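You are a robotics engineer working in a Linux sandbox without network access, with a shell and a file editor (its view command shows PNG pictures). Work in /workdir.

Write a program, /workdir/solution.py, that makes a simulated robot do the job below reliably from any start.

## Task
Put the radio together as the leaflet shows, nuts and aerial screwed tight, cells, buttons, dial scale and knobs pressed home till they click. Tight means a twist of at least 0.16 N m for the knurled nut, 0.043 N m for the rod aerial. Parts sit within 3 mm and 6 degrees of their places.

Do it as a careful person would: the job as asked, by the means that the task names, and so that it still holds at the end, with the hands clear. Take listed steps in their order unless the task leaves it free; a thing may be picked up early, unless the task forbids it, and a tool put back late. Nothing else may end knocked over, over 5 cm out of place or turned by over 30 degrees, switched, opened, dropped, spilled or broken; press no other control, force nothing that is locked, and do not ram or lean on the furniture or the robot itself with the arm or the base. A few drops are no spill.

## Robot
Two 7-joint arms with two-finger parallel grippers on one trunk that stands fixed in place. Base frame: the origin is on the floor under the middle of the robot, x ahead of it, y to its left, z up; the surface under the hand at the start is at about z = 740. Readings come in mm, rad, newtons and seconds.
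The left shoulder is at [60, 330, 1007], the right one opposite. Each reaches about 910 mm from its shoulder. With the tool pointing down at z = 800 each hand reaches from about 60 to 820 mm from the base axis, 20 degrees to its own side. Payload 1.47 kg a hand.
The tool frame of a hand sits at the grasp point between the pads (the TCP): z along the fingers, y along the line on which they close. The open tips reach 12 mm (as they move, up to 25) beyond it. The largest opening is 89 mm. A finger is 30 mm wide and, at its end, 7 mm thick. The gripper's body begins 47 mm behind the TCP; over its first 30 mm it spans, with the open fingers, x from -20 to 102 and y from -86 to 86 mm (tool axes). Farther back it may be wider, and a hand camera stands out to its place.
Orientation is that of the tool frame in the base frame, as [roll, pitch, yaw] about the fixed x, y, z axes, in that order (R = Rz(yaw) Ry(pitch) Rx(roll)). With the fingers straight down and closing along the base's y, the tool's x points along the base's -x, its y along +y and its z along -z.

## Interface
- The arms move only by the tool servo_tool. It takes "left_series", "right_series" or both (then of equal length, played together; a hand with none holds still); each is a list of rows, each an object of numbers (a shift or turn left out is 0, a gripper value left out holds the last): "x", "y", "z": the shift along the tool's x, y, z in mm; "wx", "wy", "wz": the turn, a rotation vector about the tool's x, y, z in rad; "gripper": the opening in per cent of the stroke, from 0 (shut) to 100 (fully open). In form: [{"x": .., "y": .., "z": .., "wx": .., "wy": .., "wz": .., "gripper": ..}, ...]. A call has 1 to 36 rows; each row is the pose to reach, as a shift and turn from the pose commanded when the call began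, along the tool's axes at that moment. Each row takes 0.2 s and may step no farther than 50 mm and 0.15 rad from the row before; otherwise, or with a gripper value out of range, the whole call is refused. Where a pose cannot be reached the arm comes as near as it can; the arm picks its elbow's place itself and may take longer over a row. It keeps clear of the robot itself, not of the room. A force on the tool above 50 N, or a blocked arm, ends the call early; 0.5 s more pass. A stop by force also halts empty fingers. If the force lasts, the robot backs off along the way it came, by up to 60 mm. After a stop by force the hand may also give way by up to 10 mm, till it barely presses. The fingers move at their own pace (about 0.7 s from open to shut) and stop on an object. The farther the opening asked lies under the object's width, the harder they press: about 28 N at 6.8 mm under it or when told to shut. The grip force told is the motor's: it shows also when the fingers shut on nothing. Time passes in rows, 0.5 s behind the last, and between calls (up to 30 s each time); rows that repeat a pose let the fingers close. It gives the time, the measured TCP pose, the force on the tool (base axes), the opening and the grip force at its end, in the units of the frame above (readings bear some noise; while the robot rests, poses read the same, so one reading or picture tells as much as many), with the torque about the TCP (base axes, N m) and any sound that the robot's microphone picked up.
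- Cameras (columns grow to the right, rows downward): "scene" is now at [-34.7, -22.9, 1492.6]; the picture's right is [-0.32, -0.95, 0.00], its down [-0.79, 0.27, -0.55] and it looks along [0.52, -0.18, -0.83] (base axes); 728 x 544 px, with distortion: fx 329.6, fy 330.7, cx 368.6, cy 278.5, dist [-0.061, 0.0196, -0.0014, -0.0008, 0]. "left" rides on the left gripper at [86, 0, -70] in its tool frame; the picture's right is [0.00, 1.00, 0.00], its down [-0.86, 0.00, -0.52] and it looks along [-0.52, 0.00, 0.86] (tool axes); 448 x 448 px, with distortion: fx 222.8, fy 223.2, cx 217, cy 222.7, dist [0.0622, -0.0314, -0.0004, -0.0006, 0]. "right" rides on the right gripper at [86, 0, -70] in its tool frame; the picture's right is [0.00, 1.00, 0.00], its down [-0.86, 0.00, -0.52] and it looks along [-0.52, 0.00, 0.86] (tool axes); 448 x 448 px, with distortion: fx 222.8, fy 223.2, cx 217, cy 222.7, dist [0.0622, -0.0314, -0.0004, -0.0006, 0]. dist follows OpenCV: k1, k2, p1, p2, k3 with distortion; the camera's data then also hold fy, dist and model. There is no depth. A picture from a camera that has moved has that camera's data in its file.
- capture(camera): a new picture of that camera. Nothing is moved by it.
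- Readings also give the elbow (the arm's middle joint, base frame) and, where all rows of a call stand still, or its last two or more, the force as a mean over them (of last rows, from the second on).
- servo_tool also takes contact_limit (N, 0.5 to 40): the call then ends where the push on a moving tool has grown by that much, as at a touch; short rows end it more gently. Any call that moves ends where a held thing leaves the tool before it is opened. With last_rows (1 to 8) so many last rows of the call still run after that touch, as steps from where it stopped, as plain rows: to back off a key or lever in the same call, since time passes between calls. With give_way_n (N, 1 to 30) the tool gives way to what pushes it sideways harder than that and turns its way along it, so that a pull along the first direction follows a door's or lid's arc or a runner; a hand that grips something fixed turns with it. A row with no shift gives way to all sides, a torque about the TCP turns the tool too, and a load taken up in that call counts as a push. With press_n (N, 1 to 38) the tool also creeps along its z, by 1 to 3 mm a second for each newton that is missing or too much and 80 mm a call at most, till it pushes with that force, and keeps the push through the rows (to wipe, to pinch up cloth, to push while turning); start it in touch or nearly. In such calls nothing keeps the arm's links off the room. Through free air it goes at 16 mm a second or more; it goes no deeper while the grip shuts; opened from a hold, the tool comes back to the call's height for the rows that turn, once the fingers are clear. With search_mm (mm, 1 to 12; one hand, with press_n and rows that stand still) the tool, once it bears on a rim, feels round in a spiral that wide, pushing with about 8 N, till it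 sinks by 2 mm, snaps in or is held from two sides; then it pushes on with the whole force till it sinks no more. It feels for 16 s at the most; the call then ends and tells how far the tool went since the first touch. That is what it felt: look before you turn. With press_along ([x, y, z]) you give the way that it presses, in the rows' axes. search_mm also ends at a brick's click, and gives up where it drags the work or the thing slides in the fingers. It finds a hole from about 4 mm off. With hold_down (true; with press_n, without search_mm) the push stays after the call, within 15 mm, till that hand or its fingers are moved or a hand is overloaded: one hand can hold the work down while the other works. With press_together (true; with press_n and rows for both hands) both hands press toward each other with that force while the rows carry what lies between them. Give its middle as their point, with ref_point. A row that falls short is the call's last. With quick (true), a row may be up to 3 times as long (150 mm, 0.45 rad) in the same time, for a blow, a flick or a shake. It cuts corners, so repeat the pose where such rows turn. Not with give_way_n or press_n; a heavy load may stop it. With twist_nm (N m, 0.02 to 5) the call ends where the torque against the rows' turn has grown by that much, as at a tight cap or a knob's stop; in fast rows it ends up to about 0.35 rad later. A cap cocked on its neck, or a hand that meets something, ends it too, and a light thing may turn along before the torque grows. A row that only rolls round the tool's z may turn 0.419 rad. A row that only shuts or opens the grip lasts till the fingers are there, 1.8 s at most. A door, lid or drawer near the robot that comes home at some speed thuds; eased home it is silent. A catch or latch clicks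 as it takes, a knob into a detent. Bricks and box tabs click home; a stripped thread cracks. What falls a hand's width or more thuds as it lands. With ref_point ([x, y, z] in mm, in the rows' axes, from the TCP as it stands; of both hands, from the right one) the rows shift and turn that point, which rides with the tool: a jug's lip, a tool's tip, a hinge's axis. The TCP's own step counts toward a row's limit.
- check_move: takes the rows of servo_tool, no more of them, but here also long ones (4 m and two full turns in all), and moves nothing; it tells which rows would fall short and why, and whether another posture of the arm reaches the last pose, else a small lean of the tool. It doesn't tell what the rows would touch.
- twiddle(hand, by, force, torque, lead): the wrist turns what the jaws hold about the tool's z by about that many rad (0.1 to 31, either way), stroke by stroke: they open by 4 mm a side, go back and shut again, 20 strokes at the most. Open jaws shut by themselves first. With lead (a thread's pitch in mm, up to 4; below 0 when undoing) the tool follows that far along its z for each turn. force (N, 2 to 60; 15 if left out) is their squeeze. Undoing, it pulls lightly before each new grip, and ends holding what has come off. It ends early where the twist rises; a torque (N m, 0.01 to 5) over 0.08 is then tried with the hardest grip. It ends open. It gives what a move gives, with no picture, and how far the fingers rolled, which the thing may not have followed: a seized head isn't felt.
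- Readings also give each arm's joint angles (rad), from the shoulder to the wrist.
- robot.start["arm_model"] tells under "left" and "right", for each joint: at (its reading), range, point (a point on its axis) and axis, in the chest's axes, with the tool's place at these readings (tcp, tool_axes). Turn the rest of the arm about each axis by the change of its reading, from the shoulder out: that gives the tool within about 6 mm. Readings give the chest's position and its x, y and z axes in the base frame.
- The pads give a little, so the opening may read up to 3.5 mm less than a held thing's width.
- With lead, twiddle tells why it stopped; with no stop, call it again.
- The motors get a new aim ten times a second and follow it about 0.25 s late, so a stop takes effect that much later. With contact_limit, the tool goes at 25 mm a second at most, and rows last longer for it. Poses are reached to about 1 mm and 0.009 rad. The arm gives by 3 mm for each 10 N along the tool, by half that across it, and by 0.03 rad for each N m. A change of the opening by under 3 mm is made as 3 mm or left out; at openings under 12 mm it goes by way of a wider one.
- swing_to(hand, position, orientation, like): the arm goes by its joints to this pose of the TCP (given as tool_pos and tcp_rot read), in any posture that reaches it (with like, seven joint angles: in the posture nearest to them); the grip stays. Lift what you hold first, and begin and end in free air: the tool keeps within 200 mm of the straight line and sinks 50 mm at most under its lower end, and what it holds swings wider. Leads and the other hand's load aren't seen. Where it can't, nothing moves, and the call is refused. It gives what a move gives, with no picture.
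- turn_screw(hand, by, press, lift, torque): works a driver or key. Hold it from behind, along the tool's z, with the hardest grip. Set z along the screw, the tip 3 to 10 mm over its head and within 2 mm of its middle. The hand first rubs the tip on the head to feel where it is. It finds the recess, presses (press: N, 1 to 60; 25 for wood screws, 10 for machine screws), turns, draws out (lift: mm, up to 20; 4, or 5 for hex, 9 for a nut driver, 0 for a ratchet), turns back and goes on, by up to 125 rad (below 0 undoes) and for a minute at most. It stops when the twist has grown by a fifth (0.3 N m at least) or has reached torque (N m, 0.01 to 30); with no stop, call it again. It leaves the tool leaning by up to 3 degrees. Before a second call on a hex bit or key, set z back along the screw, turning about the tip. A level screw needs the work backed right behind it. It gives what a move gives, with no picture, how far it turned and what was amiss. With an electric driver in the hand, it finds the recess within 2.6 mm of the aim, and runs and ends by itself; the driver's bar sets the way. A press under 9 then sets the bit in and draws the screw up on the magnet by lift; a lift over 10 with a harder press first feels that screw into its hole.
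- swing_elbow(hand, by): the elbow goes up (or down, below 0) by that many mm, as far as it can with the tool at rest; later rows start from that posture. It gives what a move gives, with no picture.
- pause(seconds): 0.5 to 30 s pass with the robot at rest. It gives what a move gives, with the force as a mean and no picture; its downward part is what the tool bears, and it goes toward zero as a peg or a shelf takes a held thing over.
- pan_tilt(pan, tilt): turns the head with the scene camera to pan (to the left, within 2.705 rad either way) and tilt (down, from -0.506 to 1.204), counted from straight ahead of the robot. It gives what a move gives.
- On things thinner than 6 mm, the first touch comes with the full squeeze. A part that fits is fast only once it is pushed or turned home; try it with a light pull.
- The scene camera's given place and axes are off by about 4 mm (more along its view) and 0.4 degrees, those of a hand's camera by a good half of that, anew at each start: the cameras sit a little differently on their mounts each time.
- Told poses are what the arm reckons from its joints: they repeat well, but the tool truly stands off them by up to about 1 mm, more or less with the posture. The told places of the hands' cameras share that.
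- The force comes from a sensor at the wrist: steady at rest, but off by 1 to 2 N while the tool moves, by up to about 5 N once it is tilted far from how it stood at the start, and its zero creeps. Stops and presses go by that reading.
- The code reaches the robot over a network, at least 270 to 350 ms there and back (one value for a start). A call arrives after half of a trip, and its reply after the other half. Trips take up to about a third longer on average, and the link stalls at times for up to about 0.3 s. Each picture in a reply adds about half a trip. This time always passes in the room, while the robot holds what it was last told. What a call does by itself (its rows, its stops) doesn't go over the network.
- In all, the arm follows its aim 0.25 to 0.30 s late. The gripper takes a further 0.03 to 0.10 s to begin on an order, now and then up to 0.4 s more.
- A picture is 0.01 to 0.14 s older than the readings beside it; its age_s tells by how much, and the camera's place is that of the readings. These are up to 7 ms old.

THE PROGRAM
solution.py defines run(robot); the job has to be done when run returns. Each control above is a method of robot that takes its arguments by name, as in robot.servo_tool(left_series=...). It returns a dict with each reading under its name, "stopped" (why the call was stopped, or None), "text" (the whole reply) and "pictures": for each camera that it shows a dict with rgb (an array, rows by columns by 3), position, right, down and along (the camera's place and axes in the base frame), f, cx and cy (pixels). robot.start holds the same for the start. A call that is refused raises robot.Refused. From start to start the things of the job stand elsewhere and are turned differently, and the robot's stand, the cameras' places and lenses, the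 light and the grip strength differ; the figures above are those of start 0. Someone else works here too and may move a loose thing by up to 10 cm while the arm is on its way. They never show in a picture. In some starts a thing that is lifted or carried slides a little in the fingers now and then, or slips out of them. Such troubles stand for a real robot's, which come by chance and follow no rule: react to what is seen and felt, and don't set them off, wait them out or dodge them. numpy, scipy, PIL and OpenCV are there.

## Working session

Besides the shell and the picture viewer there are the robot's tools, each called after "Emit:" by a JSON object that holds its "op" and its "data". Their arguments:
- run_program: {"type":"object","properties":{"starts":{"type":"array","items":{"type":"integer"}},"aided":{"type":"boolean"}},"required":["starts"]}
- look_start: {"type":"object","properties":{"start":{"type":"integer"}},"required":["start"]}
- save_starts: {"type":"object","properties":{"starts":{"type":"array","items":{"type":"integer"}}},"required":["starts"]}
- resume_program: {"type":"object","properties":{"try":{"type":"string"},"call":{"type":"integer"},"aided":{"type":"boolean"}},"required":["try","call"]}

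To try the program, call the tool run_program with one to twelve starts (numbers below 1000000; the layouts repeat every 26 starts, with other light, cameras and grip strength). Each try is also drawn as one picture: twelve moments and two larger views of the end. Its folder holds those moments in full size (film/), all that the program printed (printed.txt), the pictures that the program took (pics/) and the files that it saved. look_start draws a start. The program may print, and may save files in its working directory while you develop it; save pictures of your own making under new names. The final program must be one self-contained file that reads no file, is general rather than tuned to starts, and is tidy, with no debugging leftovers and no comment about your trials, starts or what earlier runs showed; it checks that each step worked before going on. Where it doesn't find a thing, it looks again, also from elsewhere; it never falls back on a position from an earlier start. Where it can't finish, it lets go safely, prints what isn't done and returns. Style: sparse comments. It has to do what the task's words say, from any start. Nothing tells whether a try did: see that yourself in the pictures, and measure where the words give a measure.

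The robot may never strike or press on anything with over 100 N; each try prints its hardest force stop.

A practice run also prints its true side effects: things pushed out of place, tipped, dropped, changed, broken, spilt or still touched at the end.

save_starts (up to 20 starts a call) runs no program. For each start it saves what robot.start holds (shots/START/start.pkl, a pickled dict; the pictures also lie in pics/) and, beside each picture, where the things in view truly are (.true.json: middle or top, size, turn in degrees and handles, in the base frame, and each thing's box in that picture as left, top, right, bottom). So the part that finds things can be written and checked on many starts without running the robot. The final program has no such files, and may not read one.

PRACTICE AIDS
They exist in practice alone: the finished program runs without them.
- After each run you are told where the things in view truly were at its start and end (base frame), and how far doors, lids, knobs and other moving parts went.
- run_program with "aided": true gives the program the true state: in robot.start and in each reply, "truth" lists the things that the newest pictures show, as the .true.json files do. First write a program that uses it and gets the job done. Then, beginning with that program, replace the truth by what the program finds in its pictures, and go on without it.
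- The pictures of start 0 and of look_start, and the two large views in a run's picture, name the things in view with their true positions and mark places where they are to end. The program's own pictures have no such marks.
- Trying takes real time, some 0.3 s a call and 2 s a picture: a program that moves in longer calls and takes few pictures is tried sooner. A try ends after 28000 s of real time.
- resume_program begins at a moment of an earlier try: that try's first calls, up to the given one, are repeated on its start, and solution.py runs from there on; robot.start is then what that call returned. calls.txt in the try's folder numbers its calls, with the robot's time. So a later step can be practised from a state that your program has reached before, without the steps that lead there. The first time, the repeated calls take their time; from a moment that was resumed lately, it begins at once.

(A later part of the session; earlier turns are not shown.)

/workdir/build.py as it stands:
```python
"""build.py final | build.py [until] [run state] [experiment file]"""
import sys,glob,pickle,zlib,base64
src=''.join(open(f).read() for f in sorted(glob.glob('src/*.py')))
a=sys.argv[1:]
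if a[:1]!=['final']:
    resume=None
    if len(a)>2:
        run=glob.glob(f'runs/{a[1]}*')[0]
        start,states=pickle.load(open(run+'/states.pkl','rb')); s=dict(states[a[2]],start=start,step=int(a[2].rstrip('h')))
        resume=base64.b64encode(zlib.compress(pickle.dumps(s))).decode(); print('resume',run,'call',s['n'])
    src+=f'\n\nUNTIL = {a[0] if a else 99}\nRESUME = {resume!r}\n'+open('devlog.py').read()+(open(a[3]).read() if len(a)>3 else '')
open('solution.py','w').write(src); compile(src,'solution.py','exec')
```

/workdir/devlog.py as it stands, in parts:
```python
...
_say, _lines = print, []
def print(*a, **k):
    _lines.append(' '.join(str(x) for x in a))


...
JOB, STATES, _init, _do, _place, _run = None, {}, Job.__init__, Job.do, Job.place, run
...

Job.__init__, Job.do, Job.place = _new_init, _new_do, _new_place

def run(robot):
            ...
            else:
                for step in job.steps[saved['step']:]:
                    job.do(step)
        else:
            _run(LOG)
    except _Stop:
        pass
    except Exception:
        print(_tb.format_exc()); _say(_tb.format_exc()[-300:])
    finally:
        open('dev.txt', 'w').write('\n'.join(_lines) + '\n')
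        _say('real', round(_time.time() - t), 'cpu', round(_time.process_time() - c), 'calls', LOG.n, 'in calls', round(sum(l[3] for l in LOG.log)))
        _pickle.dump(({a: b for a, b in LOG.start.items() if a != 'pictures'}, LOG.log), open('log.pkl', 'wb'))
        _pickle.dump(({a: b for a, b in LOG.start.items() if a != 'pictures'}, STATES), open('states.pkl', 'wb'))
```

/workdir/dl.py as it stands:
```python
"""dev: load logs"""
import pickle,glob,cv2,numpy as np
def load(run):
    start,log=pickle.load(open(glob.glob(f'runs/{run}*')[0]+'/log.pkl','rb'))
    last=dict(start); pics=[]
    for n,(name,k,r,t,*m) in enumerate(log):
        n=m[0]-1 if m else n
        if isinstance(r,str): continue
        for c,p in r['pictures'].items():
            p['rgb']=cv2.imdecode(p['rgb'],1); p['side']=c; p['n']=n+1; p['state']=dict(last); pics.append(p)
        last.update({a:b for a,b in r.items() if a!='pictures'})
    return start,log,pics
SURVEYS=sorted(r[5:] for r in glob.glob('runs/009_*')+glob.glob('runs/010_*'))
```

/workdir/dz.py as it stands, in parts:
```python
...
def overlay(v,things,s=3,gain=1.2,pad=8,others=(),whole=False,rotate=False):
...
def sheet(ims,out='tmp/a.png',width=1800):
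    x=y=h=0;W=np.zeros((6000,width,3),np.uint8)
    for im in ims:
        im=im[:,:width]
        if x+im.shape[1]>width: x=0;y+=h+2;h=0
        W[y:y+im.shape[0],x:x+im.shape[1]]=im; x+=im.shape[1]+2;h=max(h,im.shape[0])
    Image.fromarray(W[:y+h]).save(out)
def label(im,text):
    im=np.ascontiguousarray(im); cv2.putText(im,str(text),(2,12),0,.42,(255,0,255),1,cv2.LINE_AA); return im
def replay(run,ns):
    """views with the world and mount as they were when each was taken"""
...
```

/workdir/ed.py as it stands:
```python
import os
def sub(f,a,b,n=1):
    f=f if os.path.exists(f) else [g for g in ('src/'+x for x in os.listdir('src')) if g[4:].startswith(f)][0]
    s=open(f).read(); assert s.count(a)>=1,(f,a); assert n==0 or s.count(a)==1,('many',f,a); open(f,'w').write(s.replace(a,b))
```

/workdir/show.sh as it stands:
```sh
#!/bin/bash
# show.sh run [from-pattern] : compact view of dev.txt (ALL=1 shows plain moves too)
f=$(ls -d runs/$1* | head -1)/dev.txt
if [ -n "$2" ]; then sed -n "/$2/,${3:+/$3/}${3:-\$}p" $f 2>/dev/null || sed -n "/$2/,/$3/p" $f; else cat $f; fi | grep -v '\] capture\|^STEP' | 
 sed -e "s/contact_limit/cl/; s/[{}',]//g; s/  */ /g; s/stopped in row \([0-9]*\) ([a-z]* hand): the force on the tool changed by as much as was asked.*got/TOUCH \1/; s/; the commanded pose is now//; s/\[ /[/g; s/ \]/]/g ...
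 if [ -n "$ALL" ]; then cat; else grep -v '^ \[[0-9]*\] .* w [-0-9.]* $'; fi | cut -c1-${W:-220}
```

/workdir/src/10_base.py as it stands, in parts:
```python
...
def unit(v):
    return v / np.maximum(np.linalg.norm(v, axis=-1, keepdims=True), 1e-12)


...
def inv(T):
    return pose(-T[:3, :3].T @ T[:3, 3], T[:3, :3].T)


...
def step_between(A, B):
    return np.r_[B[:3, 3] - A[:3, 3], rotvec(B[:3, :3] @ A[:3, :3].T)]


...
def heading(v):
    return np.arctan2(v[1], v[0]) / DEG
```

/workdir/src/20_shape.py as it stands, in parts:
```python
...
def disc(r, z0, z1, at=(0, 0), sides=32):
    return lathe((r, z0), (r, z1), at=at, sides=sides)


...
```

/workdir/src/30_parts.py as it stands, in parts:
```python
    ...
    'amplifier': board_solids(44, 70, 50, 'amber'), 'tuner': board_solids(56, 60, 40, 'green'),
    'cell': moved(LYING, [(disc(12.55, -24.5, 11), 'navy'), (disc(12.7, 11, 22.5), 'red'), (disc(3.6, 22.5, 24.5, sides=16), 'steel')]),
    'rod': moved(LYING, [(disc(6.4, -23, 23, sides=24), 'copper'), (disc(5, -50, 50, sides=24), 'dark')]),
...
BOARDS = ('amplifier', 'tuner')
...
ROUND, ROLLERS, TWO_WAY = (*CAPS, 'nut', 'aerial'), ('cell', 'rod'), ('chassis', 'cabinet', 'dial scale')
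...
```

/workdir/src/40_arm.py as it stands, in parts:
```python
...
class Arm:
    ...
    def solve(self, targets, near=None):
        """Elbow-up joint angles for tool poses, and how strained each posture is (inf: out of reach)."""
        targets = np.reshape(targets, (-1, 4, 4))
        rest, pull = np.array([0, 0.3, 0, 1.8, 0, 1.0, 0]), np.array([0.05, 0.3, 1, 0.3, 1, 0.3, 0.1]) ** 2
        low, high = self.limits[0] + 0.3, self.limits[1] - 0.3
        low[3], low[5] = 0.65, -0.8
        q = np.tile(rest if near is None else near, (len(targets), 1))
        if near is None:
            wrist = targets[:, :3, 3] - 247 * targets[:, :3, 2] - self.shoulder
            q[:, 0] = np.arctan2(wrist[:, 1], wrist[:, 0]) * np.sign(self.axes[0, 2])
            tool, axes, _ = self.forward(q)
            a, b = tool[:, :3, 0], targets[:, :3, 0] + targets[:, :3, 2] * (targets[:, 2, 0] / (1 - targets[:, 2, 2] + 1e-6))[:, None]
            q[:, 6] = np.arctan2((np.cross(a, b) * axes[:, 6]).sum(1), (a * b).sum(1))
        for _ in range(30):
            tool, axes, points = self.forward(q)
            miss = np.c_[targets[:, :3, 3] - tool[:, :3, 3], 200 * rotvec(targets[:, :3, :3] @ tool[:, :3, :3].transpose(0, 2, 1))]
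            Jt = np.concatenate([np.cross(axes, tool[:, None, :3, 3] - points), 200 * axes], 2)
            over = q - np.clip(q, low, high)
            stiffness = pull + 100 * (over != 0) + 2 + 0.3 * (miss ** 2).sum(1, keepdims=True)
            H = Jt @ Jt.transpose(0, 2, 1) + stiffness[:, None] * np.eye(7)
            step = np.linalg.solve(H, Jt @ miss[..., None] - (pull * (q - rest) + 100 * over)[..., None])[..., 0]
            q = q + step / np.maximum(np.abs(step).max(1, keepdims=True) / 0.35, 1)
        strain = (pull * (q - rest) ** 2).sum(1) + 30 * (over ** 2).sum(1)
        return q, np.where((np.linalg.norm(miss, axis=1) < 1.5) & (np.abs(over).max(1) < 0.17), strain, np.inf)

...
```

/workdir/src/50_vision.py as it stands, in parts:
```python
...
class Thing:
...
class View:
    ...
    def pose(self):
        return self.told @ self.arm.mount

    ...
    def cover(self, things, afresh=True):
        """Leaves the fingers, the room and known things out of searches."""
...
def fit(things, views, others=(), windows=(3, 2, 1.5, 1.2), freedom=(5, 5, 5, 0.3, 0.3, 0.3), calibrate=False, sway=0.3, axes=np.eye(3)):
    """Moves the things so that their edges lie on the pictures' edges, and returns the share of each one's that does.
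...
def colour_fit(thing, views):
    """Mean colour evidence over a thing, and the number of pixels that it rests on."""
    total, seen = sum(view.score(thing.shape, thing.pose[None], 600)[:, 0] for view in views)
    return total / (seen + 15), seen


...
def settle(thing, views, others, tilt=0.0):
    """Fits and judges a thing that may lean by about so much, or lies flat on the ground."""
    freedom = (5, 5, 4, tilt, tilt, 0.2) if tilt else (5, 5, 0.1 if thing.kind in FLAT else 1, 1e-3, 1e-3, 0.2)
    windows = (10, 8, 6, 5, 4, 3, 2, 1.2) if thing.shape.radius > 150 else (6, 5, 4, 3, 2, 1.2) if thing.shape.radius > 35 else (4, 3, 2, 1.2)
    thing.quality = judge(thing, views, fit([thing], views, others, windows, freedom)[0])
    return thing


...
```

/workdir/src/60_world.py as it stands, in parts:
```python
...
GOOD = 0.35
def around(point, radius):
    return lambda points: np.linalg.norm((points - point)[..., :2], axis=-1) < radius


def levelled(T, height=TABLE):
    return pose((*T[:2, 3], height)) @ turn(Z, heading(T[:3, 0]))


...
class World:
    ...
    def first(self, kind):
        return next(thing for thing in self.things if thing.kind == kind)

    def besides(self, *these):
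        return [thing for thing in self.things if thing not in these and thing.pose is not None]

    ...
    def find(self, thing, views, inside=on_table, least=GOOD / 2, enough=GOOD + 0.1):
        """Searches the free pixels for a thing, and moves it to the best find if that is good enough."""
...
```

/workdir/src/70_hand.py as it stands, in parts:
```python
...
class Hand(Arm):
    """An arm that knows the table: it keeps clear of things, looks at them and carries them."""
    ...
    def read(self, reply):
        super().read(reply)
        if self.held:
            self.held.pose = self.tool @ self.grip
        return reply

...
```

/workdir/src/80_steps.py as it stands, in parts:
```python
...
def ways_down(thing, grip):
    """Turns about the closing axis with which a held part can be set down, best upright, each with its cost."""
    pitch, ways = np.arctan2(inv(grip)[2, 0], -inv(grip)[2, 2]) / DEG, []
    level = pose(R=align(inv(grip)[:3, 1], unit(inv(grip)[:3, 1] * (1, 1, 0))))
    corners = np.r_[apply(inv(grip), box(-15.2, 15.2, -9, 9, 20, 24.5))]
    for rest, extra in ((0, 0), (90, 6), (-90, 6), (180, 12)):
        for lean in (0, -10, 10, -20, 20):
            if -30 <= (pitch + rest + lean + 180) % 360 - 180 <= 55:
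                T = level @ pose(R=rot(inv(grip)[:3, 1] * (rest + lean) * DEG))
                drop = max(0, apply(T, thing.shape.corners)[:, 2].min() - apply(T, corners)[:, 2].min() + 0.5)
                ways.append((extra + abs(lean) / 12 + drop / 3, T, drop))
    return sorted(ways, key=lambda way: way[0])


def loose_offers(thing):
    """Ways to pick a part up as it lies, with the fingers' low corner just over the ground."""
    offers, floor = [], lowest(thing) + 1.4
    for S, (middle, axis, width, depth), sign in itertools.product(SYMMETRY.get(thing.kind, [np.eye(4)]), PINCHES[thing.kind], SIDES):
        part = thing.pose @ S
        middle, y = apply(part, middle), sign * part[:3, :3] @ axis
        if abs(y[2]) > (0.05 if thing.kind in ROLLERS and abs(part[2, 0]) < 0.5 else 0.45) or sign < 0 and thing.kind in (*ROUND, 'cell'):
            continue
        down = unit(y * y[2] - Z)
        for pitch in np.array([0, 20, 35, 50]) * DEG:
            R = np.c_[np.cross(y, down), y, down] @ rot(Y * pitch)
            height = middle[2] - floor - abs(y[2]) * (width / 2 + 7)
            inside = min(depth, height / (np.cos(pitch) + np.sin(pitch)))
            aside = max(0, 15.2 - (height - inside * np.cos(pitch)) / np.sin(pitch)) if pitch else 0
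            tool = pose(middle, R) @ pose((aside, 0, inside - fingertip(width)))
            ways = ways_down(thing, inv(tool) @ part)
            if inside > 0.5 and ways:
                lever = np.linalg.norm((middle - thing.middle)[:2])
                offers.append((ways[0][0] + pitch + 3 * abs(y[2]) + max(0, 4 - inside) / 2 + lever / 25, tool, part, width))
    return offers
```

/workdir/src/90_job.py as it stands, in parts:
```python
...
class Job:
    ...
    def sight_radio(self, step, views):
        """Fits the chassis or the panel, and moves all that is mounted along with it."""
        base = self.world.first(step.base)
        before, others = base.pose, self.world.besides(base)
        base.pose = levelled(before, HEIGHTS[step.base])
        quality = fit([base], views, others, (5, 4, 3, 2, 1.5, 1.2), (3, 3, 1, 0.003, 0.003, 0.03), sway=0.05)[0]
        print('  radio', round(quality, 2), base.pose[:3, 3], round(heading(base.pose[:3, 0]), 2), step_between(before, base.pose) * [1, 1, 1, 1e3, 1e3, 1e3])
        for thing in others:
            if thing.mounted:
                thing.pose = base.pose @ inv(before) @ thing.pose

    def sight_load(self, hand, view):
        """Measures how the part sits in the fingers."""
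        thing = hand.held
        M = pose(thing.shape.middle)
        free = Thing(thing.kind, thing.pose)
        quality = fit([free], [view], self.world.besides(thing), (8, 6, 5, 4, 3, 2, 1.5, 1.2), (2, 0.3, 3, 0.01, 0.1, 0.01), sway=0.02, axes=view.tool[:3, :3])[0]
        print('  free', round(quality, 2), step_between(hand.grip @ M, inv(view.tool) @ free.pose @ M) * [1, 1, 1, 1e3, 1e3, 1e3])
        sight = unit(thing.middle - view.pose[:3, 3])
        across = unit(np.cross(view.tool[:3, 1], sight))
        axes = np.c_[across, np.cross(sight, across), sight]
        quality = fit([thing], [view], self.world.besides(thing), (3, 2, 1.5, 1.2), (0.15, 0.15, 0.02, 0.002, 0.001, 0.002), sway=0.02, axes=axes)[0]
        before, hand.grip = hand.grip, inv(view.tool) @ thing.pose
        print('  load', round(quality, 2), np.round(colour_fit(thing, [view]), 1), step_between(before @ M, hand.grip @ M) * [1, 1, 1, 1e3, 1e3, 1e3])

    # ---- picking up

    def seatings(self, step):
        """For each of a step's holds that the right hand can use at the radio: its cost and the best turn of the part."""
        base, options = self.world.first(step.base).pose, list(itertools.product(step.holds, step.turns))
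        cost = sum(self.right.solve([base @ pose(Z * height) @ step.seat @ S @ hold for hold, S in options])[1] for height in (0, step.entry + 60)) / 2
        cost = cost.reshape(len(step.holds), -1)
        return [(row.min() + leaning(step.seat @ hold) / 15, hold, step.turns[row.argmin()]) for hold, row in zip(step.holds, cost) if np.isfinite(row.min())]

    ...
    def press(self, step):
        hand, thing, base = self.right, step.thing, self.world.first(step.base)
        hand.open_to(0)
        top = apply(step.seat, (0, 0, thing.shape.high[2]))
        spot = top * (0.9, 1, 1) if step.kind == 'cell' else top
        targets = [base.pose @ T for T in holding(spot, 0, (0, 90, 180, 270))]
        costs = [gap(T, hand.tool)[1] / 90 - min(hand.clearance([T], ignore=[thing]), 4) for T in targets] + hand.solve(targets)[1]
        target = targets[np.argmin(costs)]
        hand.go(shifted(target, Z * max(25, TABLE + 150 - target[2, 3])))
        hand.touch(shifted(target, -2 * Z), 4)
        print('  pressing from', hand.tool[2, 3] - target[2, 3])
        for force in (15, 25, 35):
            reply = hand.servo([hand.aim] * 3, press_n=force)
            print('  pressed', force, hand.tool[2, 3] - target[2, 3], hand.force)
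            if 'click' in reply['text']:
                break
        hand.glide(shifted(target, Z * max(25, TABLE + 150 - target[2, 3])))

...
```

```bash
cd /workdir && ./show.sh 017 | head -120
```

```text
=== 1 speaker at call 71
 locate speaker True 0.82 [277.82 -58.68 750.5] moved [-0.32 -0.25 0.] tilt 0.0
 meet 0.6193039073632123 [0.43 -0.75 -0.5] [0.25 -0.43 0.87] [-0.43 0.75 0.5]
 passed 0.7325820703145128 [0.53 0.3 -1.69 -20.9 -11.77 1.02]
 free 0.65 [0.01 -0.05 -0.67 2.21 26.81 2.61]
 load 0.58 [1.4 6922.4] [-0.49 -0.02 -0.4 -0.68 0.6 0.46]
 radio 0.63 [555.47 -286.4 740.38] -89.85 [0.27 0.01 0.44 -1.79 1.05 0.19]
 free 0.59 [0.52 -0.05 -0.23 4.44 33.47 0.15]
 load 0.53 [1.4 6924.3] [-0.03 0. -0.02 -0.11 0.27 0.29]
 radio 0.63 [555.26 -286.22 740.56] -89.85 [-0.21 0.18 0.18 0.03 -1.88 -0.05]
 at entry 0 0 [-0.8 -0.67 -0.07 1.13 -1.87 -1.35]
 down -1.0 [-0.32 -0.19 -0.97 1.13 -0.68 -1.35] [0. -0.6 0.4]
 radio 0.62 [557.4 -286.15 740.11] -90.06 [2.14 0.07 -0.45 0.55 -0.96 -3.67]
 inspect 0.66 [0.11 -1.37 -2.36 -40.54 -8.87 8.1]
=== 2 amplifier at call 108
 locate amplifier True 0.4 [651.84 -12.42 782.99] moved [-1.25 0.55 -0.01] tilt 0.0
 free 0.46 [0.36 -0.03 -0.88 -4.86 -30.79 -3.85]
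 load 0.48 [0.1 92.9] [-0.02 -0.16 -0.02 -0.39 0.04 -0.74]
 radio 0.56 [556.58 -286.17 739.42] -90.06 [-0.82 -0.02 -0.69 -1. 1.54 0.01]
 free 0.6 [0.59 -0.02 -1.11 -0.39 -38.12 -1.09]
 load 0.58 [0.9 93.] [-0.03 -0.03 -0.02 -0.02 0.03 -0.09]
 radio 0.6 [557.1 -286.35 739.75] -90.08 [0.52 -0.17 0.33 -0.78 -1.42 -0.4]
 at entry 0 0 [-0.18 0.32 0.11 0.61 2. -2.5]
 down 0.0 [-0.33 0.68 0.01 0.61 0. -1.49] [-0.7 -0.5 3.]
 radio 0.59 [557.46 -286.14 739.98] -89.95 [0.36 0.2 0.23 2.44 2.1 2.39]
 inspect 0.44 [-0.28 -1.02 -0.51 -4.88 -9.2 31.65]
=== 3 tuner at call 133
 locate tuner True 0.55 [650.05 -88.85 777.98] moved [-4.1 0.13 -0.02] tilt 0.0
 free 0.63 [0.21 -0.11 -0.14 -0.9 -21.06 -2.07]
 load 0.64 [1.3 124.2] [-0.02 -0.13 -0.02 -0.37 -0.01 -0.81]
 radio 0.59 [557.36 -285.95 739.35] -89.95 [-0.1 0.2 -0.63 -1.9 -1.98 -0.06]
 free 0.64 [0.42 0.01 -0.3 -0.93 -14.83 -0.13]
 load 0.64 [1. 124.2] [-0.01 0. -0.01 -0.29 -0.01 0.05]
 radio 0.59 [557.4 -286.04 740.01] -89.92 [0.04 -0.09 0.66 -1.75 -2.45 0.5]
 at entry 0 0 [-0.05 0.1 0.38 -3.45 6.71 0.59]
 down -0.5 [-0.24 0.58 -0.52 -1.45 2.71 1.59] [-0.4 -0.1 2.7]
 radio 0.58 [557.34 -286.02 739.51] -89.99 [-0.07 0.03 -0.5 3.22 3.57 -1.12]
 inspect 0.45 [-0.16 -0.82 -0.17 12.26 -2.47 10.66]
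=== 4 cell at call 160
 locate cell True 0.64 [616.43 113.77 758.52] moved [-3.7 -0.32 -2.12] tilt 3.5
 free 0.53 [1.77 -0.03 -2.93 -0.03 -8.47 0.9]
 load 0.29 [0.7 2991.5] [-0. -0.02 -0. 0. -0.01 0.01]
 radio 0.58 [557.55 -285.8 739.77] -89.96 [0.21 0.22 0.25 -0.1 1.05 0.38]
 free 0.55 [1.88 0.03 -3.01 0.09 -8.64 0.74]
 load 0.3 [0.8 2997.3] [-0.18 -0.05 -0.18 0. 0.24 -0.19]
 radio 0.56 [557.32 -285.98 740.26] -89.9 [-0.22 -0.17 0.5 -2.7 0.12 1.06]
 at entry 0 0 [0.47 -1.15 -0.19 -0.21 3.12 -1.35]
 [180] 335.4 servo r 23 cl: 5 [586.9 -238.2 816.4] F [0.2 0.9 0.1] w 25.1 TOUCH 15
 down 21.5 [-0.09 -0.63 21.51 -0.21 3.12 -1.35] [0.2 0.9 0.1]
 free 0.54 [1.84 0.03 -2.64 0.14 -9.75 0.97]
 load 0.37 [0.8 3000.1] [-0.21 -0. -0.21 -0. 0.24 0.16]
 radio 0.56 [557.58 -286.04 740.18] -89.93 [0.25 -0.07 -0.08 -0.2 -0.7 -0.43]
 at entry 1.2 0 [1.59 0.3 -0.81 -0.92 3.06 -1.02]
 [185] 344.1 servo r 23 cl: 5 [587.5 -239.2 816.3] F [0.5 0.8 0.2] w 25.1 TOUCH 14
 down 21.7 [0.63 -0.2 21.69 -0.92 3.06 -1.02] [0.5 0.8 0.2]
 free 0.54 [2.26 0.07 -2.62 0.11 -7.04 2.01]
 load 0.36 [0.7 3001.7] [-0.09 0.02 -0.09 -0.01 0.05 0.23]
 radio 0.56 [557.43 -286.8 740.08] -90.09 [-0.15 -0.75 -0.09 0.44 0.42 -2.85]
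 at entry -1.2 0 [-0.58 0.17 0.08 -0.49 -6.49 2.61]
 [190] 352.7 servo r 23 cl: 5 [587.6 -238.4 816.1] F [0.2 1.2 -0.1] w 25.1 TOUCH 14
 down 21.7 [-1.13 -0.12 21.68 -0.49 -6.49 2.61] [0.2 1.2 -0.1]
 free 0.54 [2.3 0.03 -2.48 0.03 -6.36 1.85]
 load 0.36 [0.7 3002.5] [-0.06 -0.01 -0.06 -0. -0.05 0.17]
 radio 0.56 [557.61 -286.66 740.08] -90.11 [0.18 0.14 -0. 0.26 -0.14 -0.32]
 at entry 0 1 [-0.73 -0.79 0.02 2.35 2.26 1.75]
 [195] 361.4 servo r 23 cl: 5 [587.0 -238.7 816.4] F [0.3 1.2 0.0] w 25.1 TOUCH 14
 down 21.8 [-0.77 -0.88 22.02 2.35 2.26 1.75] [0.3 1.2 0.]
 free 0.54 [2.24 0.03 -2.31 0.09 -8.52 0.28]
 load 0.36 [0.8 3002.5] [0. 0.01 0. 0. -0.1 0.26]
 radio 0.56 [557.41 -286.69 740.21] -90.14 [-0.2 -0.03 0.14 -0.98 -0.51 -0.47]
 at entry 0 -1 [0.22 0.82 -0.89 1.84 3.27 1.94]
 [199] 369.0 servo r 23 cl: 5 [588.5 -239.4 816.0] F [0.3 1.3 0.1] w 25.1 TOUCH 14
 down 21.8 [-0.05 0.82 21.51 -0.17 -0.73 -1.05] [0.3 1.3 0.1]
 free 0.55 [2.27 0.04 -2.34 0.11 -5.74 3.06]
 load 0.37 [0.8 3003.4] [-0.02 0.01 -0.02 -0. -0.09 0.21]
 radio 0.57 [557.66 -286.64 740.05] -90.15 [0.25 0.04 -0.17 1.26 0.53 -0.25]
 at entry 2.4 0 [2.61 0.21 0.26 2.36 -1.96 -1.03]
 [203] 374.6 servo r 23 cl: 5 [588.0 -242.7 835.0] F [-0.3 1.1 -0.4] w 25.1 TOUCH 5
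 down 40.7 [3.21 0.02 40.66 0.36 -1.96 -1.03] [-0.3 1.1 -0.4]
 free 0.55 [2.43 0.04 -2.43 0.04 -4.5 2.33]
 load 0.36 [0.6 3003.8] [-0.01 -0.04 -0.01 -0.01 -0.11 0.02]
 radio 0.56 [557.73 -286.8 740.07] -90.22 [0.07 -0.16 0.02 -1.52 -0.43 -1.29]
 at entry -2.4 0 [-1.83 -0.35 0. 1.93 -0.33 2.22]
 down -0.9 [-2.58 -0.05 -0.89 1.93 -0.33 2.22] [0.2 0.9 -0.1]
 [213] 395.6 servo r 19 cl: 4 [583.2 -238.8 808.3] F [0.2 -0.1 -0.2] w 0.0 TOUCH 19
 pressing from 7.933895548503415
 [214] 397.0 servo r 3 press_n: 15 [584.2 -238.5 801.6] F [-1.0 -1.3 7.0] w 0.0 heard: snap
 pressed 15 1.233895548503483 [-1. -1.3 7.]
 pressed 25 -0.06610445149658517 [-7.1 -2.8 24.3]
 pressed 35 -0.26610445149651696 [-9.3 -2. 33.8]
 radio 0.55 [559.4 -285.68 740.26] -90.21 [1.67 1.12 0.19 -0.09 1.34 0.24]
 inspect 0.6 [-0.91 -0.22 -1.2 -0.13 -59.81 -23.91]
=== 5 cell at call 218
 locate cell True 0.71 [758.67 71.46 752.64] moved [-0.82 -0.14 0.] tilt 0.0
 [236] 433.3 servo r 6 cl: 2.5 [343.0 -202.7 777.5] F [0.2 2.0 -0.4] w 25.1 TOUCH 6
 locate cell True 0.74 [333.22 -210.29 764.79] moved [2.92 -0.3 -0.55] tilt 88.2
 [250] swing_to REFUSED it found no way there; nothing moved
Traceback (most recent call last):
 File "solution.py" line 433 in swing
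 reply = self.call(swing_to hand=self.side position=target[:3 3].tolist() like=like.tolist()
 File "solution.py" line 413 in call
 reply = self.read(getattr(self.robot name)(**arguments))
 ~~~~~~~~~~~~~~~~~~~~~~~~~^^^^^^^^^^^^^
 File "solution.py" line 1511 in call
 r = getattr(s._r name)(**k)
Refused: it found no way there; nothing moved

During handling of the above exception another exception occurred:

Traceback (most recent call last):
 File "solution.py" line 1587 in run
 job.do(step)
 ~~~~~~^^^^^^
 File "solution.py" line 1557 in _new_do
```

```bash
cd /workdir && ALL=1 ./show.sh 017 '=== 5' | head -34; grep -n 'capture' runs/017_start0/dev.txt | sed -n '6,9p;12,20p' | tr '\n' ' '; python3 - <<'E'
import dl,numpy as np
start,log,pics=dl.load('017')
print([ (k,r) for name,k,r,t,n in log if n==250])
print([r['left_joint angles'] for name,k,r,t,n in log if 244<n<250 and name!='capture'])
E
```

```text
=== 5 cell at call 218
 [219] 403.7 servo r 1 g43 [579.5 -239.6 868.2] F [0.1 0.3 -0.2] w 43.2 
 [220] 405.3 servo r 3 [580.1 -239.1 960.7] F [0.1 0.0 -0.5] w 43.2 
 [221] 408.9 swing r [667.8 -2.7 960.1] F [0.2 -3.8 0.6] w 43.2 
 [222] 410.9 servo r 6 [668.1 -2.6 801.4] F [0.2 -3.6 1.1] w 43.2 
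 [224] 413.0 servo r 2 [667.5 -2.8 870.2] F [0.3 -3.8 0.3] w 43.2 
 [225] 414.6 swing r [744.9 60.5 870.1] F [0.6 -3.7 0.6] w 43.2 
 [226] 415.8 servo r 2 [744.6 59.5 811.2] F [1.1 -3.7 1.3] w 43.2 
 locate cell True 0.71 [758.67 71.46 752.64] moved [-0.82 -0.14 0.] tilt 0.0
 [228] 418.4 servo r 1 g43 [751.3 65.2 797.1] F [0.5 -4.0 0.7] w 43.2 
 [229] 420.4 servo r 6 cl: 5 [751.5 65.7 769.5] F [0.6 -3.3 0.5] w 43.2 
 [230] 422.1 servo r 2 g0 [751.4 65.5 769.2] F [0.5 -3.1 0.7] w 25.1 
 [231] 423.7 servo r 3 [751.8 65.1 808.9] F [0.7 -3.7 0.8] w 25.1 
 [232] 425.6 servo r 3 [751.6 65.1 899.9] F [0.7 -4.0 0.4] w 25.1 
 [233] 428.3 swing r [342.4 -203.0 900.7] F [0.5 1.9 -0.6] w 25.1 
 [234] 429.9 servo r 4 [342.8 -202.1 807.0] F [0.7 2.2 -0.5] w 25.1 
 [235] 431.0 servo r 1 [342.5 -202.3 786.6] F [0.4 1.8 -0.8] w 25.1 
 [236] 433.3 servo r 6 cl: 2.5 [343.0 -202.7 777.5] F [0.2 2.0 -0.4] w 25.1 TOUCH 6
 [237] 434.8 servo r 2 g41 [343.0 -202.7 777.5] F [0.3 2.0 -0.7] w 41.3 
 [238] 436.1 servo r 2 [342.6 -203.0 829.8] F [0.7 2.1 -0.5] w 41.3 
 [239] 438.1 servo l 1 g43 [299.9 430.1 1059.7] F [-0.2 0.0 0.2] w 41.6 
 [240] 439.3 servo r 1 [342.1 -202.6 870.0] F [0.8 2.0 -0.2] w 41.3 
 [241] 442.5 swing r [330.0 -639.9 1060.2] F [0.5 0.2 -0.5] w 41.3 
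 [242] 444.9 swing l [482.2 167.6 1007.3] F [-0.6 0.1 0.1] w 41.6 
 [243] 447.1 swing l [407.5 -165.7 869.8] F [-0.8 0.4 -0.1] w 41.6 
 [244] 448.7 servo l 3 [408.1 -165.1 788.4] F [-0.2 0.2 -0.1] w 41.6 
 [246] 450.7 servo l 3 [350.7 -197.8 829.8] F [-0.8 0.1 -0.4] w 41.6 
 locate cell True 0.74 [333.22 -210.29 764.79] moved [2.92 -0.3 -0.55] tilt 88.2
 [248] 452.7 servo l 1 g43 [350.0 -198.5 830.1] F [-0.3 0.3 0.1] w 41.6 
 [249] 454.3 servo l 3 [349.6 -198.0 929.9] F [-0.6 0.3 -0.4] w 41.6 
 [250] swing_to REFUSED it found no way there; nothing moved
Traceback (most recent call last):
 File "solution.py" line 433 in swing
 reply = self.call(swing_to hand=self.side position=target[:3 3].tolist() like=like.tolist()
39:    [102] capture right 50:    [108] capture right 59:    [113] capture right 61:    [115] capture right 78:    [128] capture right 88:    [133] capture right 95:    [136] capture right 99:    [140] capture right 103:    [144] capture right 112:    [152] capture right 118:    [155] capture right 128:    [160] capture right 136:    [164] capture right [({'hand': 'left', 'position': [247.29344822724343, -190.40402871955945, 930.0], 'like': [1.711067726262371, 0.7328839185745445, -0.29824680523237385, 1.2808313060924141, -0.5161166141149914, 1.660569311228744, 2.214442897960837], 'orientation': [3.141592385314322, -0.8726646259971469, 0.6893938997633906]}, 'refused: it found no way there; nothing moved')]
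[[0.459, 0.845, 0.461, 1.471, 0.548, 1.18, -2.089], [0.459, 0.845, 0.463, 1.471, 0.548, 1.178, -2.089], [0.449, 0.693, 0.468, 1.428, 0.574, 1.33, -1.983]]
```

```bash
cd /workdir && grep -n 'capture\|locate' runs/017_start0/dev.txt | awk '{print $2,$3}' | tr '\n' ' ' | cut -c1-900; cat > loc.py <<'E'
"""loc.py run kind n,n,.. [size]: redo a locate offline and draw it"""
from dz import *
ims=[]
for spec in sys.argv[2:]:
    kind,ns=spec.split(':'); ns=tuple(map(int,ns.split(',')))
    w,arms,vs=replay(sys.argv[1],ns); c=[t for t in w.besides() if t.kind.startswith(kind) and not t.mounted] or [t for t in w.besides() if t.kind.startswith(kind)]
    t=min(c,key=lambda t:np.linalg.norm(t.middle-vs[-1].tool[:3,3])); T=t.pose
    for v in vs: v.cover(w.besides(t))
    ok=w.find(t,vs,around(t.middle,40+t.shape.radius),GOOD,.7); print(kind,ok,round(t.quality,2),t.middle,step_between(T,t.pose)*[1,1,1,1e3,1e3,1e3])
    ims+=[label(overlay(v,[t],440,others=w.besides(t),pad=12),v.n) for v in vs]
sheet(ims)
E
```

```text
[77] capture [79] capture locate speaker [88] capture [90] capture [99] capture [102] capture [108] capture [113] capture [115] capture [117] capture locate amplifier [125] capture [128] capture [133] capture [136] capture [140] capture [144] capture locate tuner [152] capture [155] capture [160] capture [164] capture [166] capture locate cell [174] capture [177] capture [182] capture [187] capture [192] capture [197] capture [201] capture [205] capture [218] capture [223] capture [227] capture locate cell [245] capture [247] capture locate cell 
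```

```bash
cd /workdir && python3 loc.py 017 amp:113,115,117 tun:136,140,144 cell:164,166
```

```text
amp True 0.44 [651.32 -12.54 783.03] [-1.77  0.59  0.03  0.07 -0.1  39.79]
tun True 0.55 [650.05 -88.85 777.98] [-4.09  0.22 -0.02 -0.26 -0.07 22.98]
cell True 0.54 [616.23 113.89 760.64] [ -3.9   -0.21   0.     0.     0.   -11.99]
```

View /workdir/tmp/a.png

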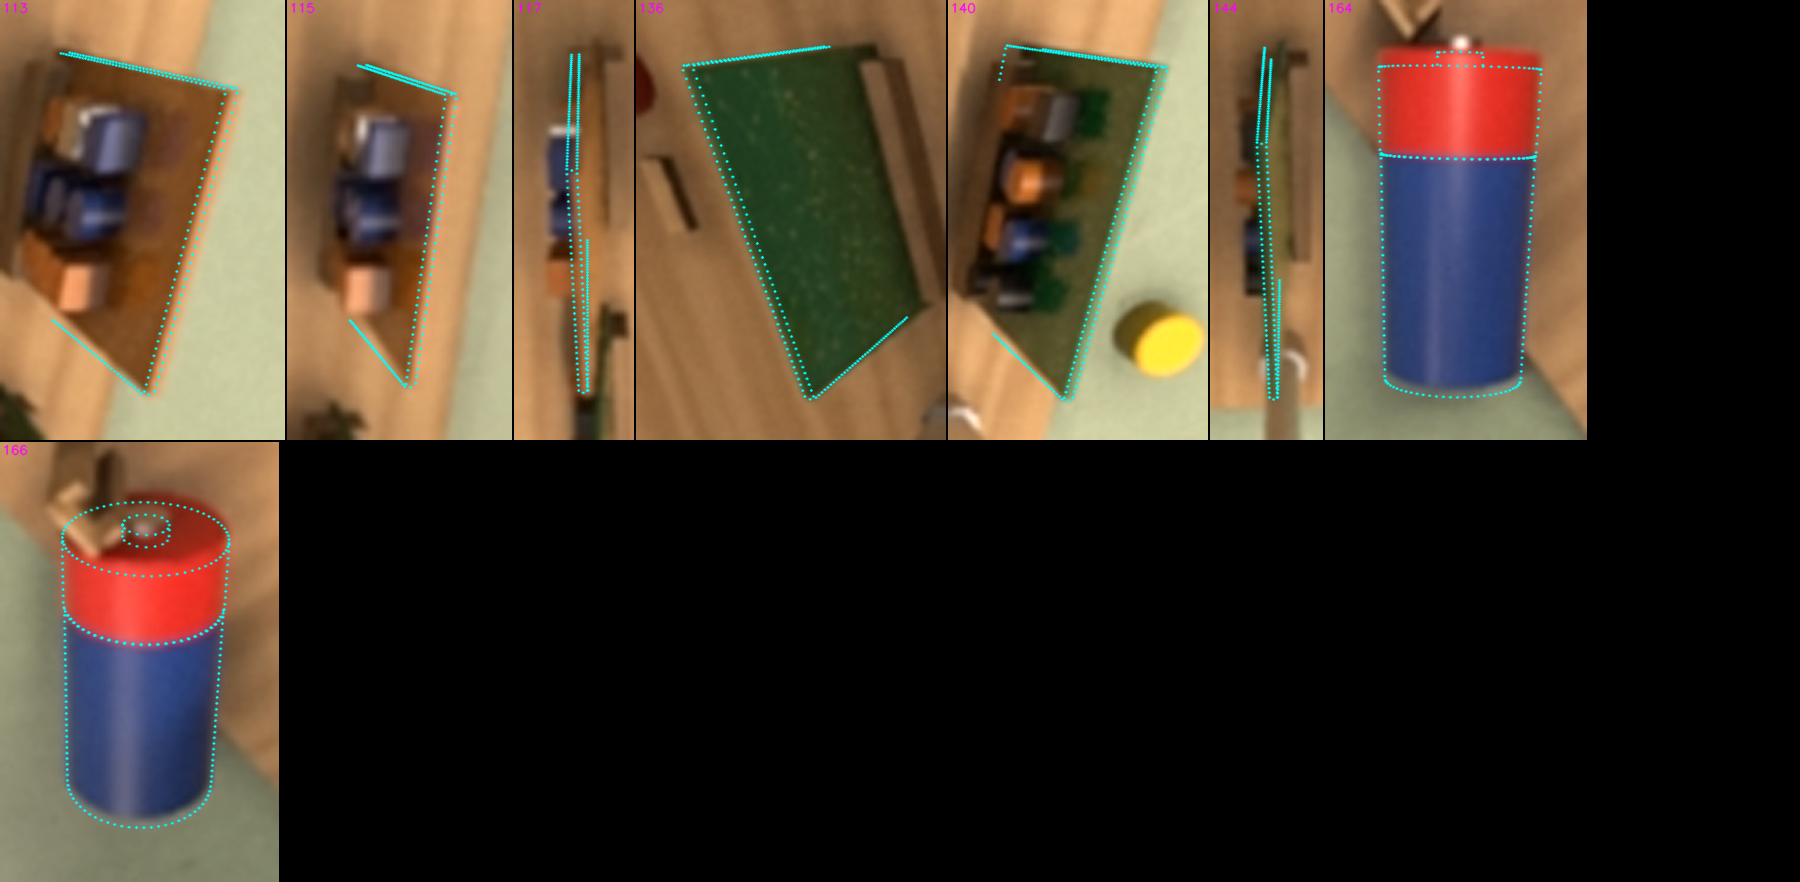

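```bash
cd /workdir && cat ba.py | head -70; python3 - <<'E'
import json,glob
S={}
for f in glob.glob('shots/*/pics/*.true.json'):
    for t in json.load(open(f))['things']: S[t['name']]=t['size']
print(S)
E
```

```text
from cam import *
import glob,sys
from scipy.spatial.transform import Rotation as Rot
from scipy.optimize import least_squares
from scipy.sparse import lil_matrix
run,cam=sys.argv[1],sys.argv[2]
F=sorted(glob.glob(f'runs/{run}/pics/*_{cam}.png'))[1:]
P=[load(f) for f in F]
sift=cv2.SIFT_create(contrastThreshold=0.015,enable_precise_upscale=True)
mask=np.full((448,448),255,np.uint8); mask[385:]=0
cv2.fillPoly(mask,[np.array([[100,258],[135,258],[150,300],[125,390],[0,390],[0,360],[55,335]]),np.array([[295,258],[335,258],[380,335],[448,360],[448,390],[320,390],[290,300]])],0)
fe=[sift.detectAndCompute(cv2.cvtColor(p['rgb'],cv2.COLOR_RGB2GRAY),mask) for p in P]
M=[]
bf=cv2.BFMatcher()
for i in range(len(P)):
    for j in range(i):
        if np.linalg.norm(P[i]['position']-P[j]['position'])<25: continue
        for a,b in bf.knnMatch(fe[i][1],fe[j][1],k=2):
            if a.distance<0.7*b.distance:
                u,v=np.array(fe[i][0][a.queryIdx].pt),np.array(fe[j][0][a.trainIdx].pt)
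                if fe[i][0][a.queryIdx].size>7: continue
                X,e=tri([(P[i],u),(P[j],v)])
                if max(e)<4 and 730<X[2]<1010 and X[0]<950 and abs(X[1])<800 and (X-P[i]['position'])@P[i]['along']>50: M.append((i,j,*u,*v))
M=np.array(M); print(len(M),np.bincount(M[:,:2].astype(int).ravel()))
I,J=M[:,0].astype(int),M[:,1].astype(int)
K,_,D=KR(P[0])
R0=np.array([KR(p)[1] for p in P]); R0=Rot.from_matrix(R0).as_matrix(); C0=np.array([p['position'] for p in P])
def cams(x):
    he=x[:6]; d=x[9:].reshape(-1,6)
    R=Rot.from_rotvec((he[3:]+d[:,3:])/1000).as_matrix()@R0
    C=C0+np.einsum('nji,nj->ni',R0,he[:3]+d[:,:3])
    return R,C
def res(x):
    R,C=cams(x)
    K2=K.copy();K2[0,0]+=x[6];K2[1,1]+=x[6];K2[0,2]+=x[7];K2[1,2]+=x[8]
    un=lambda uv:np.c_[cv2.undistortPoints(uv.reshape(-1,1,2).copy(),K2,D).reshape(-1,2),np.ones(len(uv))]
    a=np.einsum('nji,nj->ni',R[I],un(M[:,2:4]));b=np.einsum('nji,nj->ni',R[J],un(M[:,4:6]))
    t=C[J]-C[I]
    ea,eb=np.cross(t,b),np.cross(a,t)
    e=np.einsum('ni,ni->n',a,ea)/np.sqrt((np.einsum('nij,nj->ni',R[I],ea)[:,:2]**2).sum(1)+(np.einsum('nij,nj->ni',R[J],eb)[:,:2]**2).sum(1))*222
    e=e/0.3; e=np.sign(e)*np.sqrt(2*np.log1p(e*e/2))
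    return np.r_[e,x[:6]/[2,2,2,4,4,4],x[6:9]/float(sys.argv[3]),(x[9:].reshape(-1,6)/[.5,.5,.5,1.5,1.5,1.5]).ravel()]
r=least_squares(res,np.zeros(9+6*len(P)),max_nfev=40)
np.set_printoptions(precision=2,suppress=True,linewidth=150)
print(r.x[:9],np.median(abs(r.fun[:len(M)]))*.3); print(r.x[9:].reshape(-1,6).std(0))
R,C=cams(r.x)
for p,a,c in zip(P,R,C): p['right'],p['down'],p['along']=a; p['position']=c
pickle.dump(dict(zip([f.split('/')[-1][:3] for f in F],P)),open(f'tmp/ba_{run}.pkl','wb'))
{'radio chassis': [178.0, 92.0, 113.0], 'transformer': [24.0, 13.0, 22.0], 'square speaker': [58.0, 21.0, 58.0], 'amplifier board': [44.0, 10.0, 70.0], 'tuner board': [56.0, 10.0, 60.0], 'ferrite rod': [100.0, 13.0, 13.0], 'radio cabinet': [178.0, 92.0, 88.0], 'control panel': [178.0, 92.0, 21.0], 'carrying handle': [172.0, 16.0, 37.0], 'radio cell': [49.0, 25.0, 25.0], 'knurled nut': [22.0, 22.0, 13.0], 'red band button': [16.0, 16.0, 13.0], 'yellow band button': [16.0, 16.0, 13.0], 'blue band button': [16.0, 16.0, 13.0]}
```

```bash
cd /workdir && cat > q.py <<'E'
from ed import sub
sub('30',"[(disc(12.55, -24.5, 11), 'navy'), (disc(12.7, 11, 22.5), 'red'), (disc(3.6, 22.5, 24.5, sides=16), 'steel')]","[(disc(12.55, -24.5, 12), 'navy'), (disc(12.7, 12, 24.5), 'red'), (disc(3, 24.5, 26, sides=16), 'steel')]")
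sub('50',"""    windows = (10, 8""","""    if thing.kind in BOARDS:
        freedom = (5, 5, 0.1, 0.03, 1e-3, 0.2)
    windows = (10, 8""")
sub('50',"fit([thing], views, others, windows, freedom)[0])","fit([thing], views, others, windows, freedom, axes=levelled(thing.pose)[:3, :3])[0])")
sub('40',"""        return q, np.where((np.linalg.norm(miss, axis=1) < 1.5) &""","""        wrist = targets[:, :3, 3] - 247 * targets[:, :3, 2]
        apart = (np.linalg.norm(wrist[:, :2] - self.shoulder[:2] * (1, -1), axis=1) > 240) & (wrist[:, 0] > 120)
        return q, np.where(apart & (np.linalg.norm(miss, axis=1) < 1.5) &""")
sub('80',"for rest, extra in ((0, 0), (90, 6), (-90, 6), (180, 12)):","for rest, extra in ((0, 0), (180, 0)) if thing.kind in ROLLERS else ((0, 0), (90, 6), (-90, 6), (180, 12)):")
sub('80',"sign < 0 and thing.kind in (*ROUND, 'cell')","sign < 0 and thing.kind in ROUND")
s=open('src/90_job.py').read()
a=s.index("        M = pose(thing.shape.middle)\n        free"); b=s.index("    # ---- picking up")
s=s[:a]+'''        free, others = Thing(thing.kind, thing.pose), self.world.besides(thing)
        slid = fit([free], [view], others, (8, 6, 5, 4, 3, 2, 1.5, 1.2), (2, 0.3, 3, 0.01, 0.1, 0.01), sway=0.02, axes=view.tool[:3, :3])[0]
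        sight = unit(thing.middle - view.pose[:3, 3])
        across = unit(np.cross(view.tool[:3, 1], sight))
        axes = np.c_[across, np.cross(sight, across), sight]
        kept = fit([thing], [view], others, (3, 2, 1.5, 1.2), (0.15, 0.15, 0.02, 0.002, 0.001, 0.002), sway=0.02, axes=axes)[0]
        M = pose(thing.shape.middle)
        print('  load', round(kept, 2), step_between(hand.grip @ M, inv(view.tool) @ thing.pose @ M)[:3], 'free', round(slid, 2), step_between(hand.grip @ M, inv(view.tool) @ free.pose @ M) * [1, 1, 1, 1e3, 1e3, 1e3], np.round(colour_fit(thing, [view])[0], 1))
        if slid > kept + 0.05:
            thing.pose = free.pose
        hand.grip = inv(view.tool) @ thing.pose

'''+s[b:]
s=s.replace("if 'click' in reply['text']:","if 'snap' in reply['text'] or 'click' in reply['text']:")
s=s.replace("""round(quality, 2), base.pose[:3, 3], round(heading(base.pose[:3, 0]), 2), step_between(before, base.pose) * [1, 1, 1, 1e3, 1e3, 1e3])""","""round(quality, 2), (step_between(before, base.pose) * [1, 1, 1, 1e3, 1e3, 1e3])[[0, 1, 2, 5]])""")
open('src/90_job.py','w').write(s)
# harness: records of fits for model refinement
sub('devlog.py',"Job.__init__, Job.do, Job.place =","""RECORDS, _look, _locate, _load, _radio = [], Hand.look, Job.locate, Job.sight_load, Job.sight_radio


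def _new_look(self, target=None):
    view = _look(self, target); view.n = LOG.n
    return view


def _record(how, thing, views):
    RECORDS.append((how, JOB.world.things.index(thing), [v.n for v in views], [(t.kind, t.pose, t.mounted) for t in JOB.world.things]))


def _new_locate(self, thing, views, *a, **k):
    r = _locate(self, thing, views, *a, **k)
    if r: _record('locate', thing, views)
    return r


def _new_load(self, hand, view):
    r = _load(self, hand, view); _record('load', hand.held, [view])
    return r


def _new_radio(self, step, views):
    r = _radio(self, step, views); _record('radio', self.world.first(step.base), views)
    return r


Hand.look, Job.locate, Job.sight_load, Job.sight_radio = _new_look, _new_locate, _new_load, _new_radio
Job.__init__, Job.do, Job.place =""")
sub('devlog.py',"        _pickle.dump(({a: b for a, b in LOG.start.items() if a != 'pictures'}, STATES)","        _pickle.dump(RECORDS, open('records.pkl', 'wb'))\n        _pickle.dump(({a: b for a, b in LOG.start.items() if a != 'pictures'}, STATES)")
sub('devlog.py',"_say(_tb.format_exc()[-300:])","_say(_tb.format_exc()[-120:])")
sub('devlog.py',"print(_tb.format_exc());","print('\\n'.join(l for l in _tb.format_exc().split('\\n')[-14:] if '^^' not in l));")
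E
python3 q.py; python3 build.py 11 017 5
```

```text
resume runs/017_start0 call 218
```

Emit:
{"op": "resume_program", "data": {"try": "017_start0", "call": 218}}

```text
start 0: the program ran to its end; ended at 570 s after 98 calls; force stops 0; side effects: none; picture: runs/018_start0/film.png
truly, at the start (base frame, mm): radio chassis middle [556.0, -286.0, 796.0], turned -90.0 degrees; transformer middle [701.0, 112.0, 755.0], turned -24.0 degrees; square speaker middle [278.0, -59.0, 750.0], turned -140.0 degrees; amplifier board middle [654.0, -13.0, 783.0], turned -90.0 degrees; tuner board middle [655.0, -89.0, 778.0], turned -90.0 degrees; ferrite rod middle [534.0, 65.0, 754.0], turned -90.0 degrees; radio cabinet middle [683.0, -544.0, 784.0], turned -123.0 degrees; control panel middle [489.0, -553.0, 750.0], turned 86.0 degrees; carrying handle middle [645.0, -295.0, 758.0], turned -90.0 degrees; radio cell middle [759.0, 71.0, 753.0], turned 39.0 degrees; radio cell middle [374.0, 96.0, 753.0], turned 59.0 degrees; radio cell middle [620.0, 113.0, 761.0], turned -40.0 degrees; knurled nut middle [711.0, -270.0, 746.0], turned 161.0 degrees; knurled nut middle [405.0, -104.0, 746.0], turned 156.0 degrees; red band button middle [602.0, -67.0, 754.0], turned -171.0 degrees; yellow band button middle [708.0, -129.0, 746.0], turned -19.0 degrees
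truly, at the end (base frame, mm): radio chassis middle [560.0, -286.0, 796.0], turned -90.0 degrees; square speaker middle [535.0, -247.0, 780.0], turned 90.0 degrees; tuner board middle [528.0, -326.0, 781.0], turned -90.0 degrees; ferrite rod middle [529.0, 64.0, 755.0], turned -89.0 degrees; carrying handle middle [645.0, -295.0, 758.0], turned -90.0 degrees; radio cell middle [585.0, -286.0, 764.0], turned -91.0 degrees; radio cell middle [585.0, -233.0, 764.0], turned -91.0 degrees; knurled nut middle [711.0, -270.0, 746.0], turned 161.0 degrees; knurled nut middle [405.0, -104.0, 746.0], turned 156.0 degrees; red band button middle [598.0, -67.0, 754.0], turned -170.0 degrees; yellow band button middle [708.0, -129.0, 746.0], turned -19.0 degrees; blue band button middle [460.0, -216.0, 746.0], turned -106.0 degrees; volume knob middle [458.0, -291.0, 748.0], turned 166.0 degrees; tuning knob middle [494.0, 176.0, 748.0], turned -134.0 degrees; dial scale middle [530.0, -41.0, 758.0], turned -90.0 degrees; rod aerial middle [653.0, -149.0, 802.0], turned -90.0 degrees
1305, in fetch
    raise Trouble(f'no hand can get at the {thing.kind}')
<run_path>.Trouble: no hand can get at the rod

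real 157 cpu 7 calls 316 in calls 150
```

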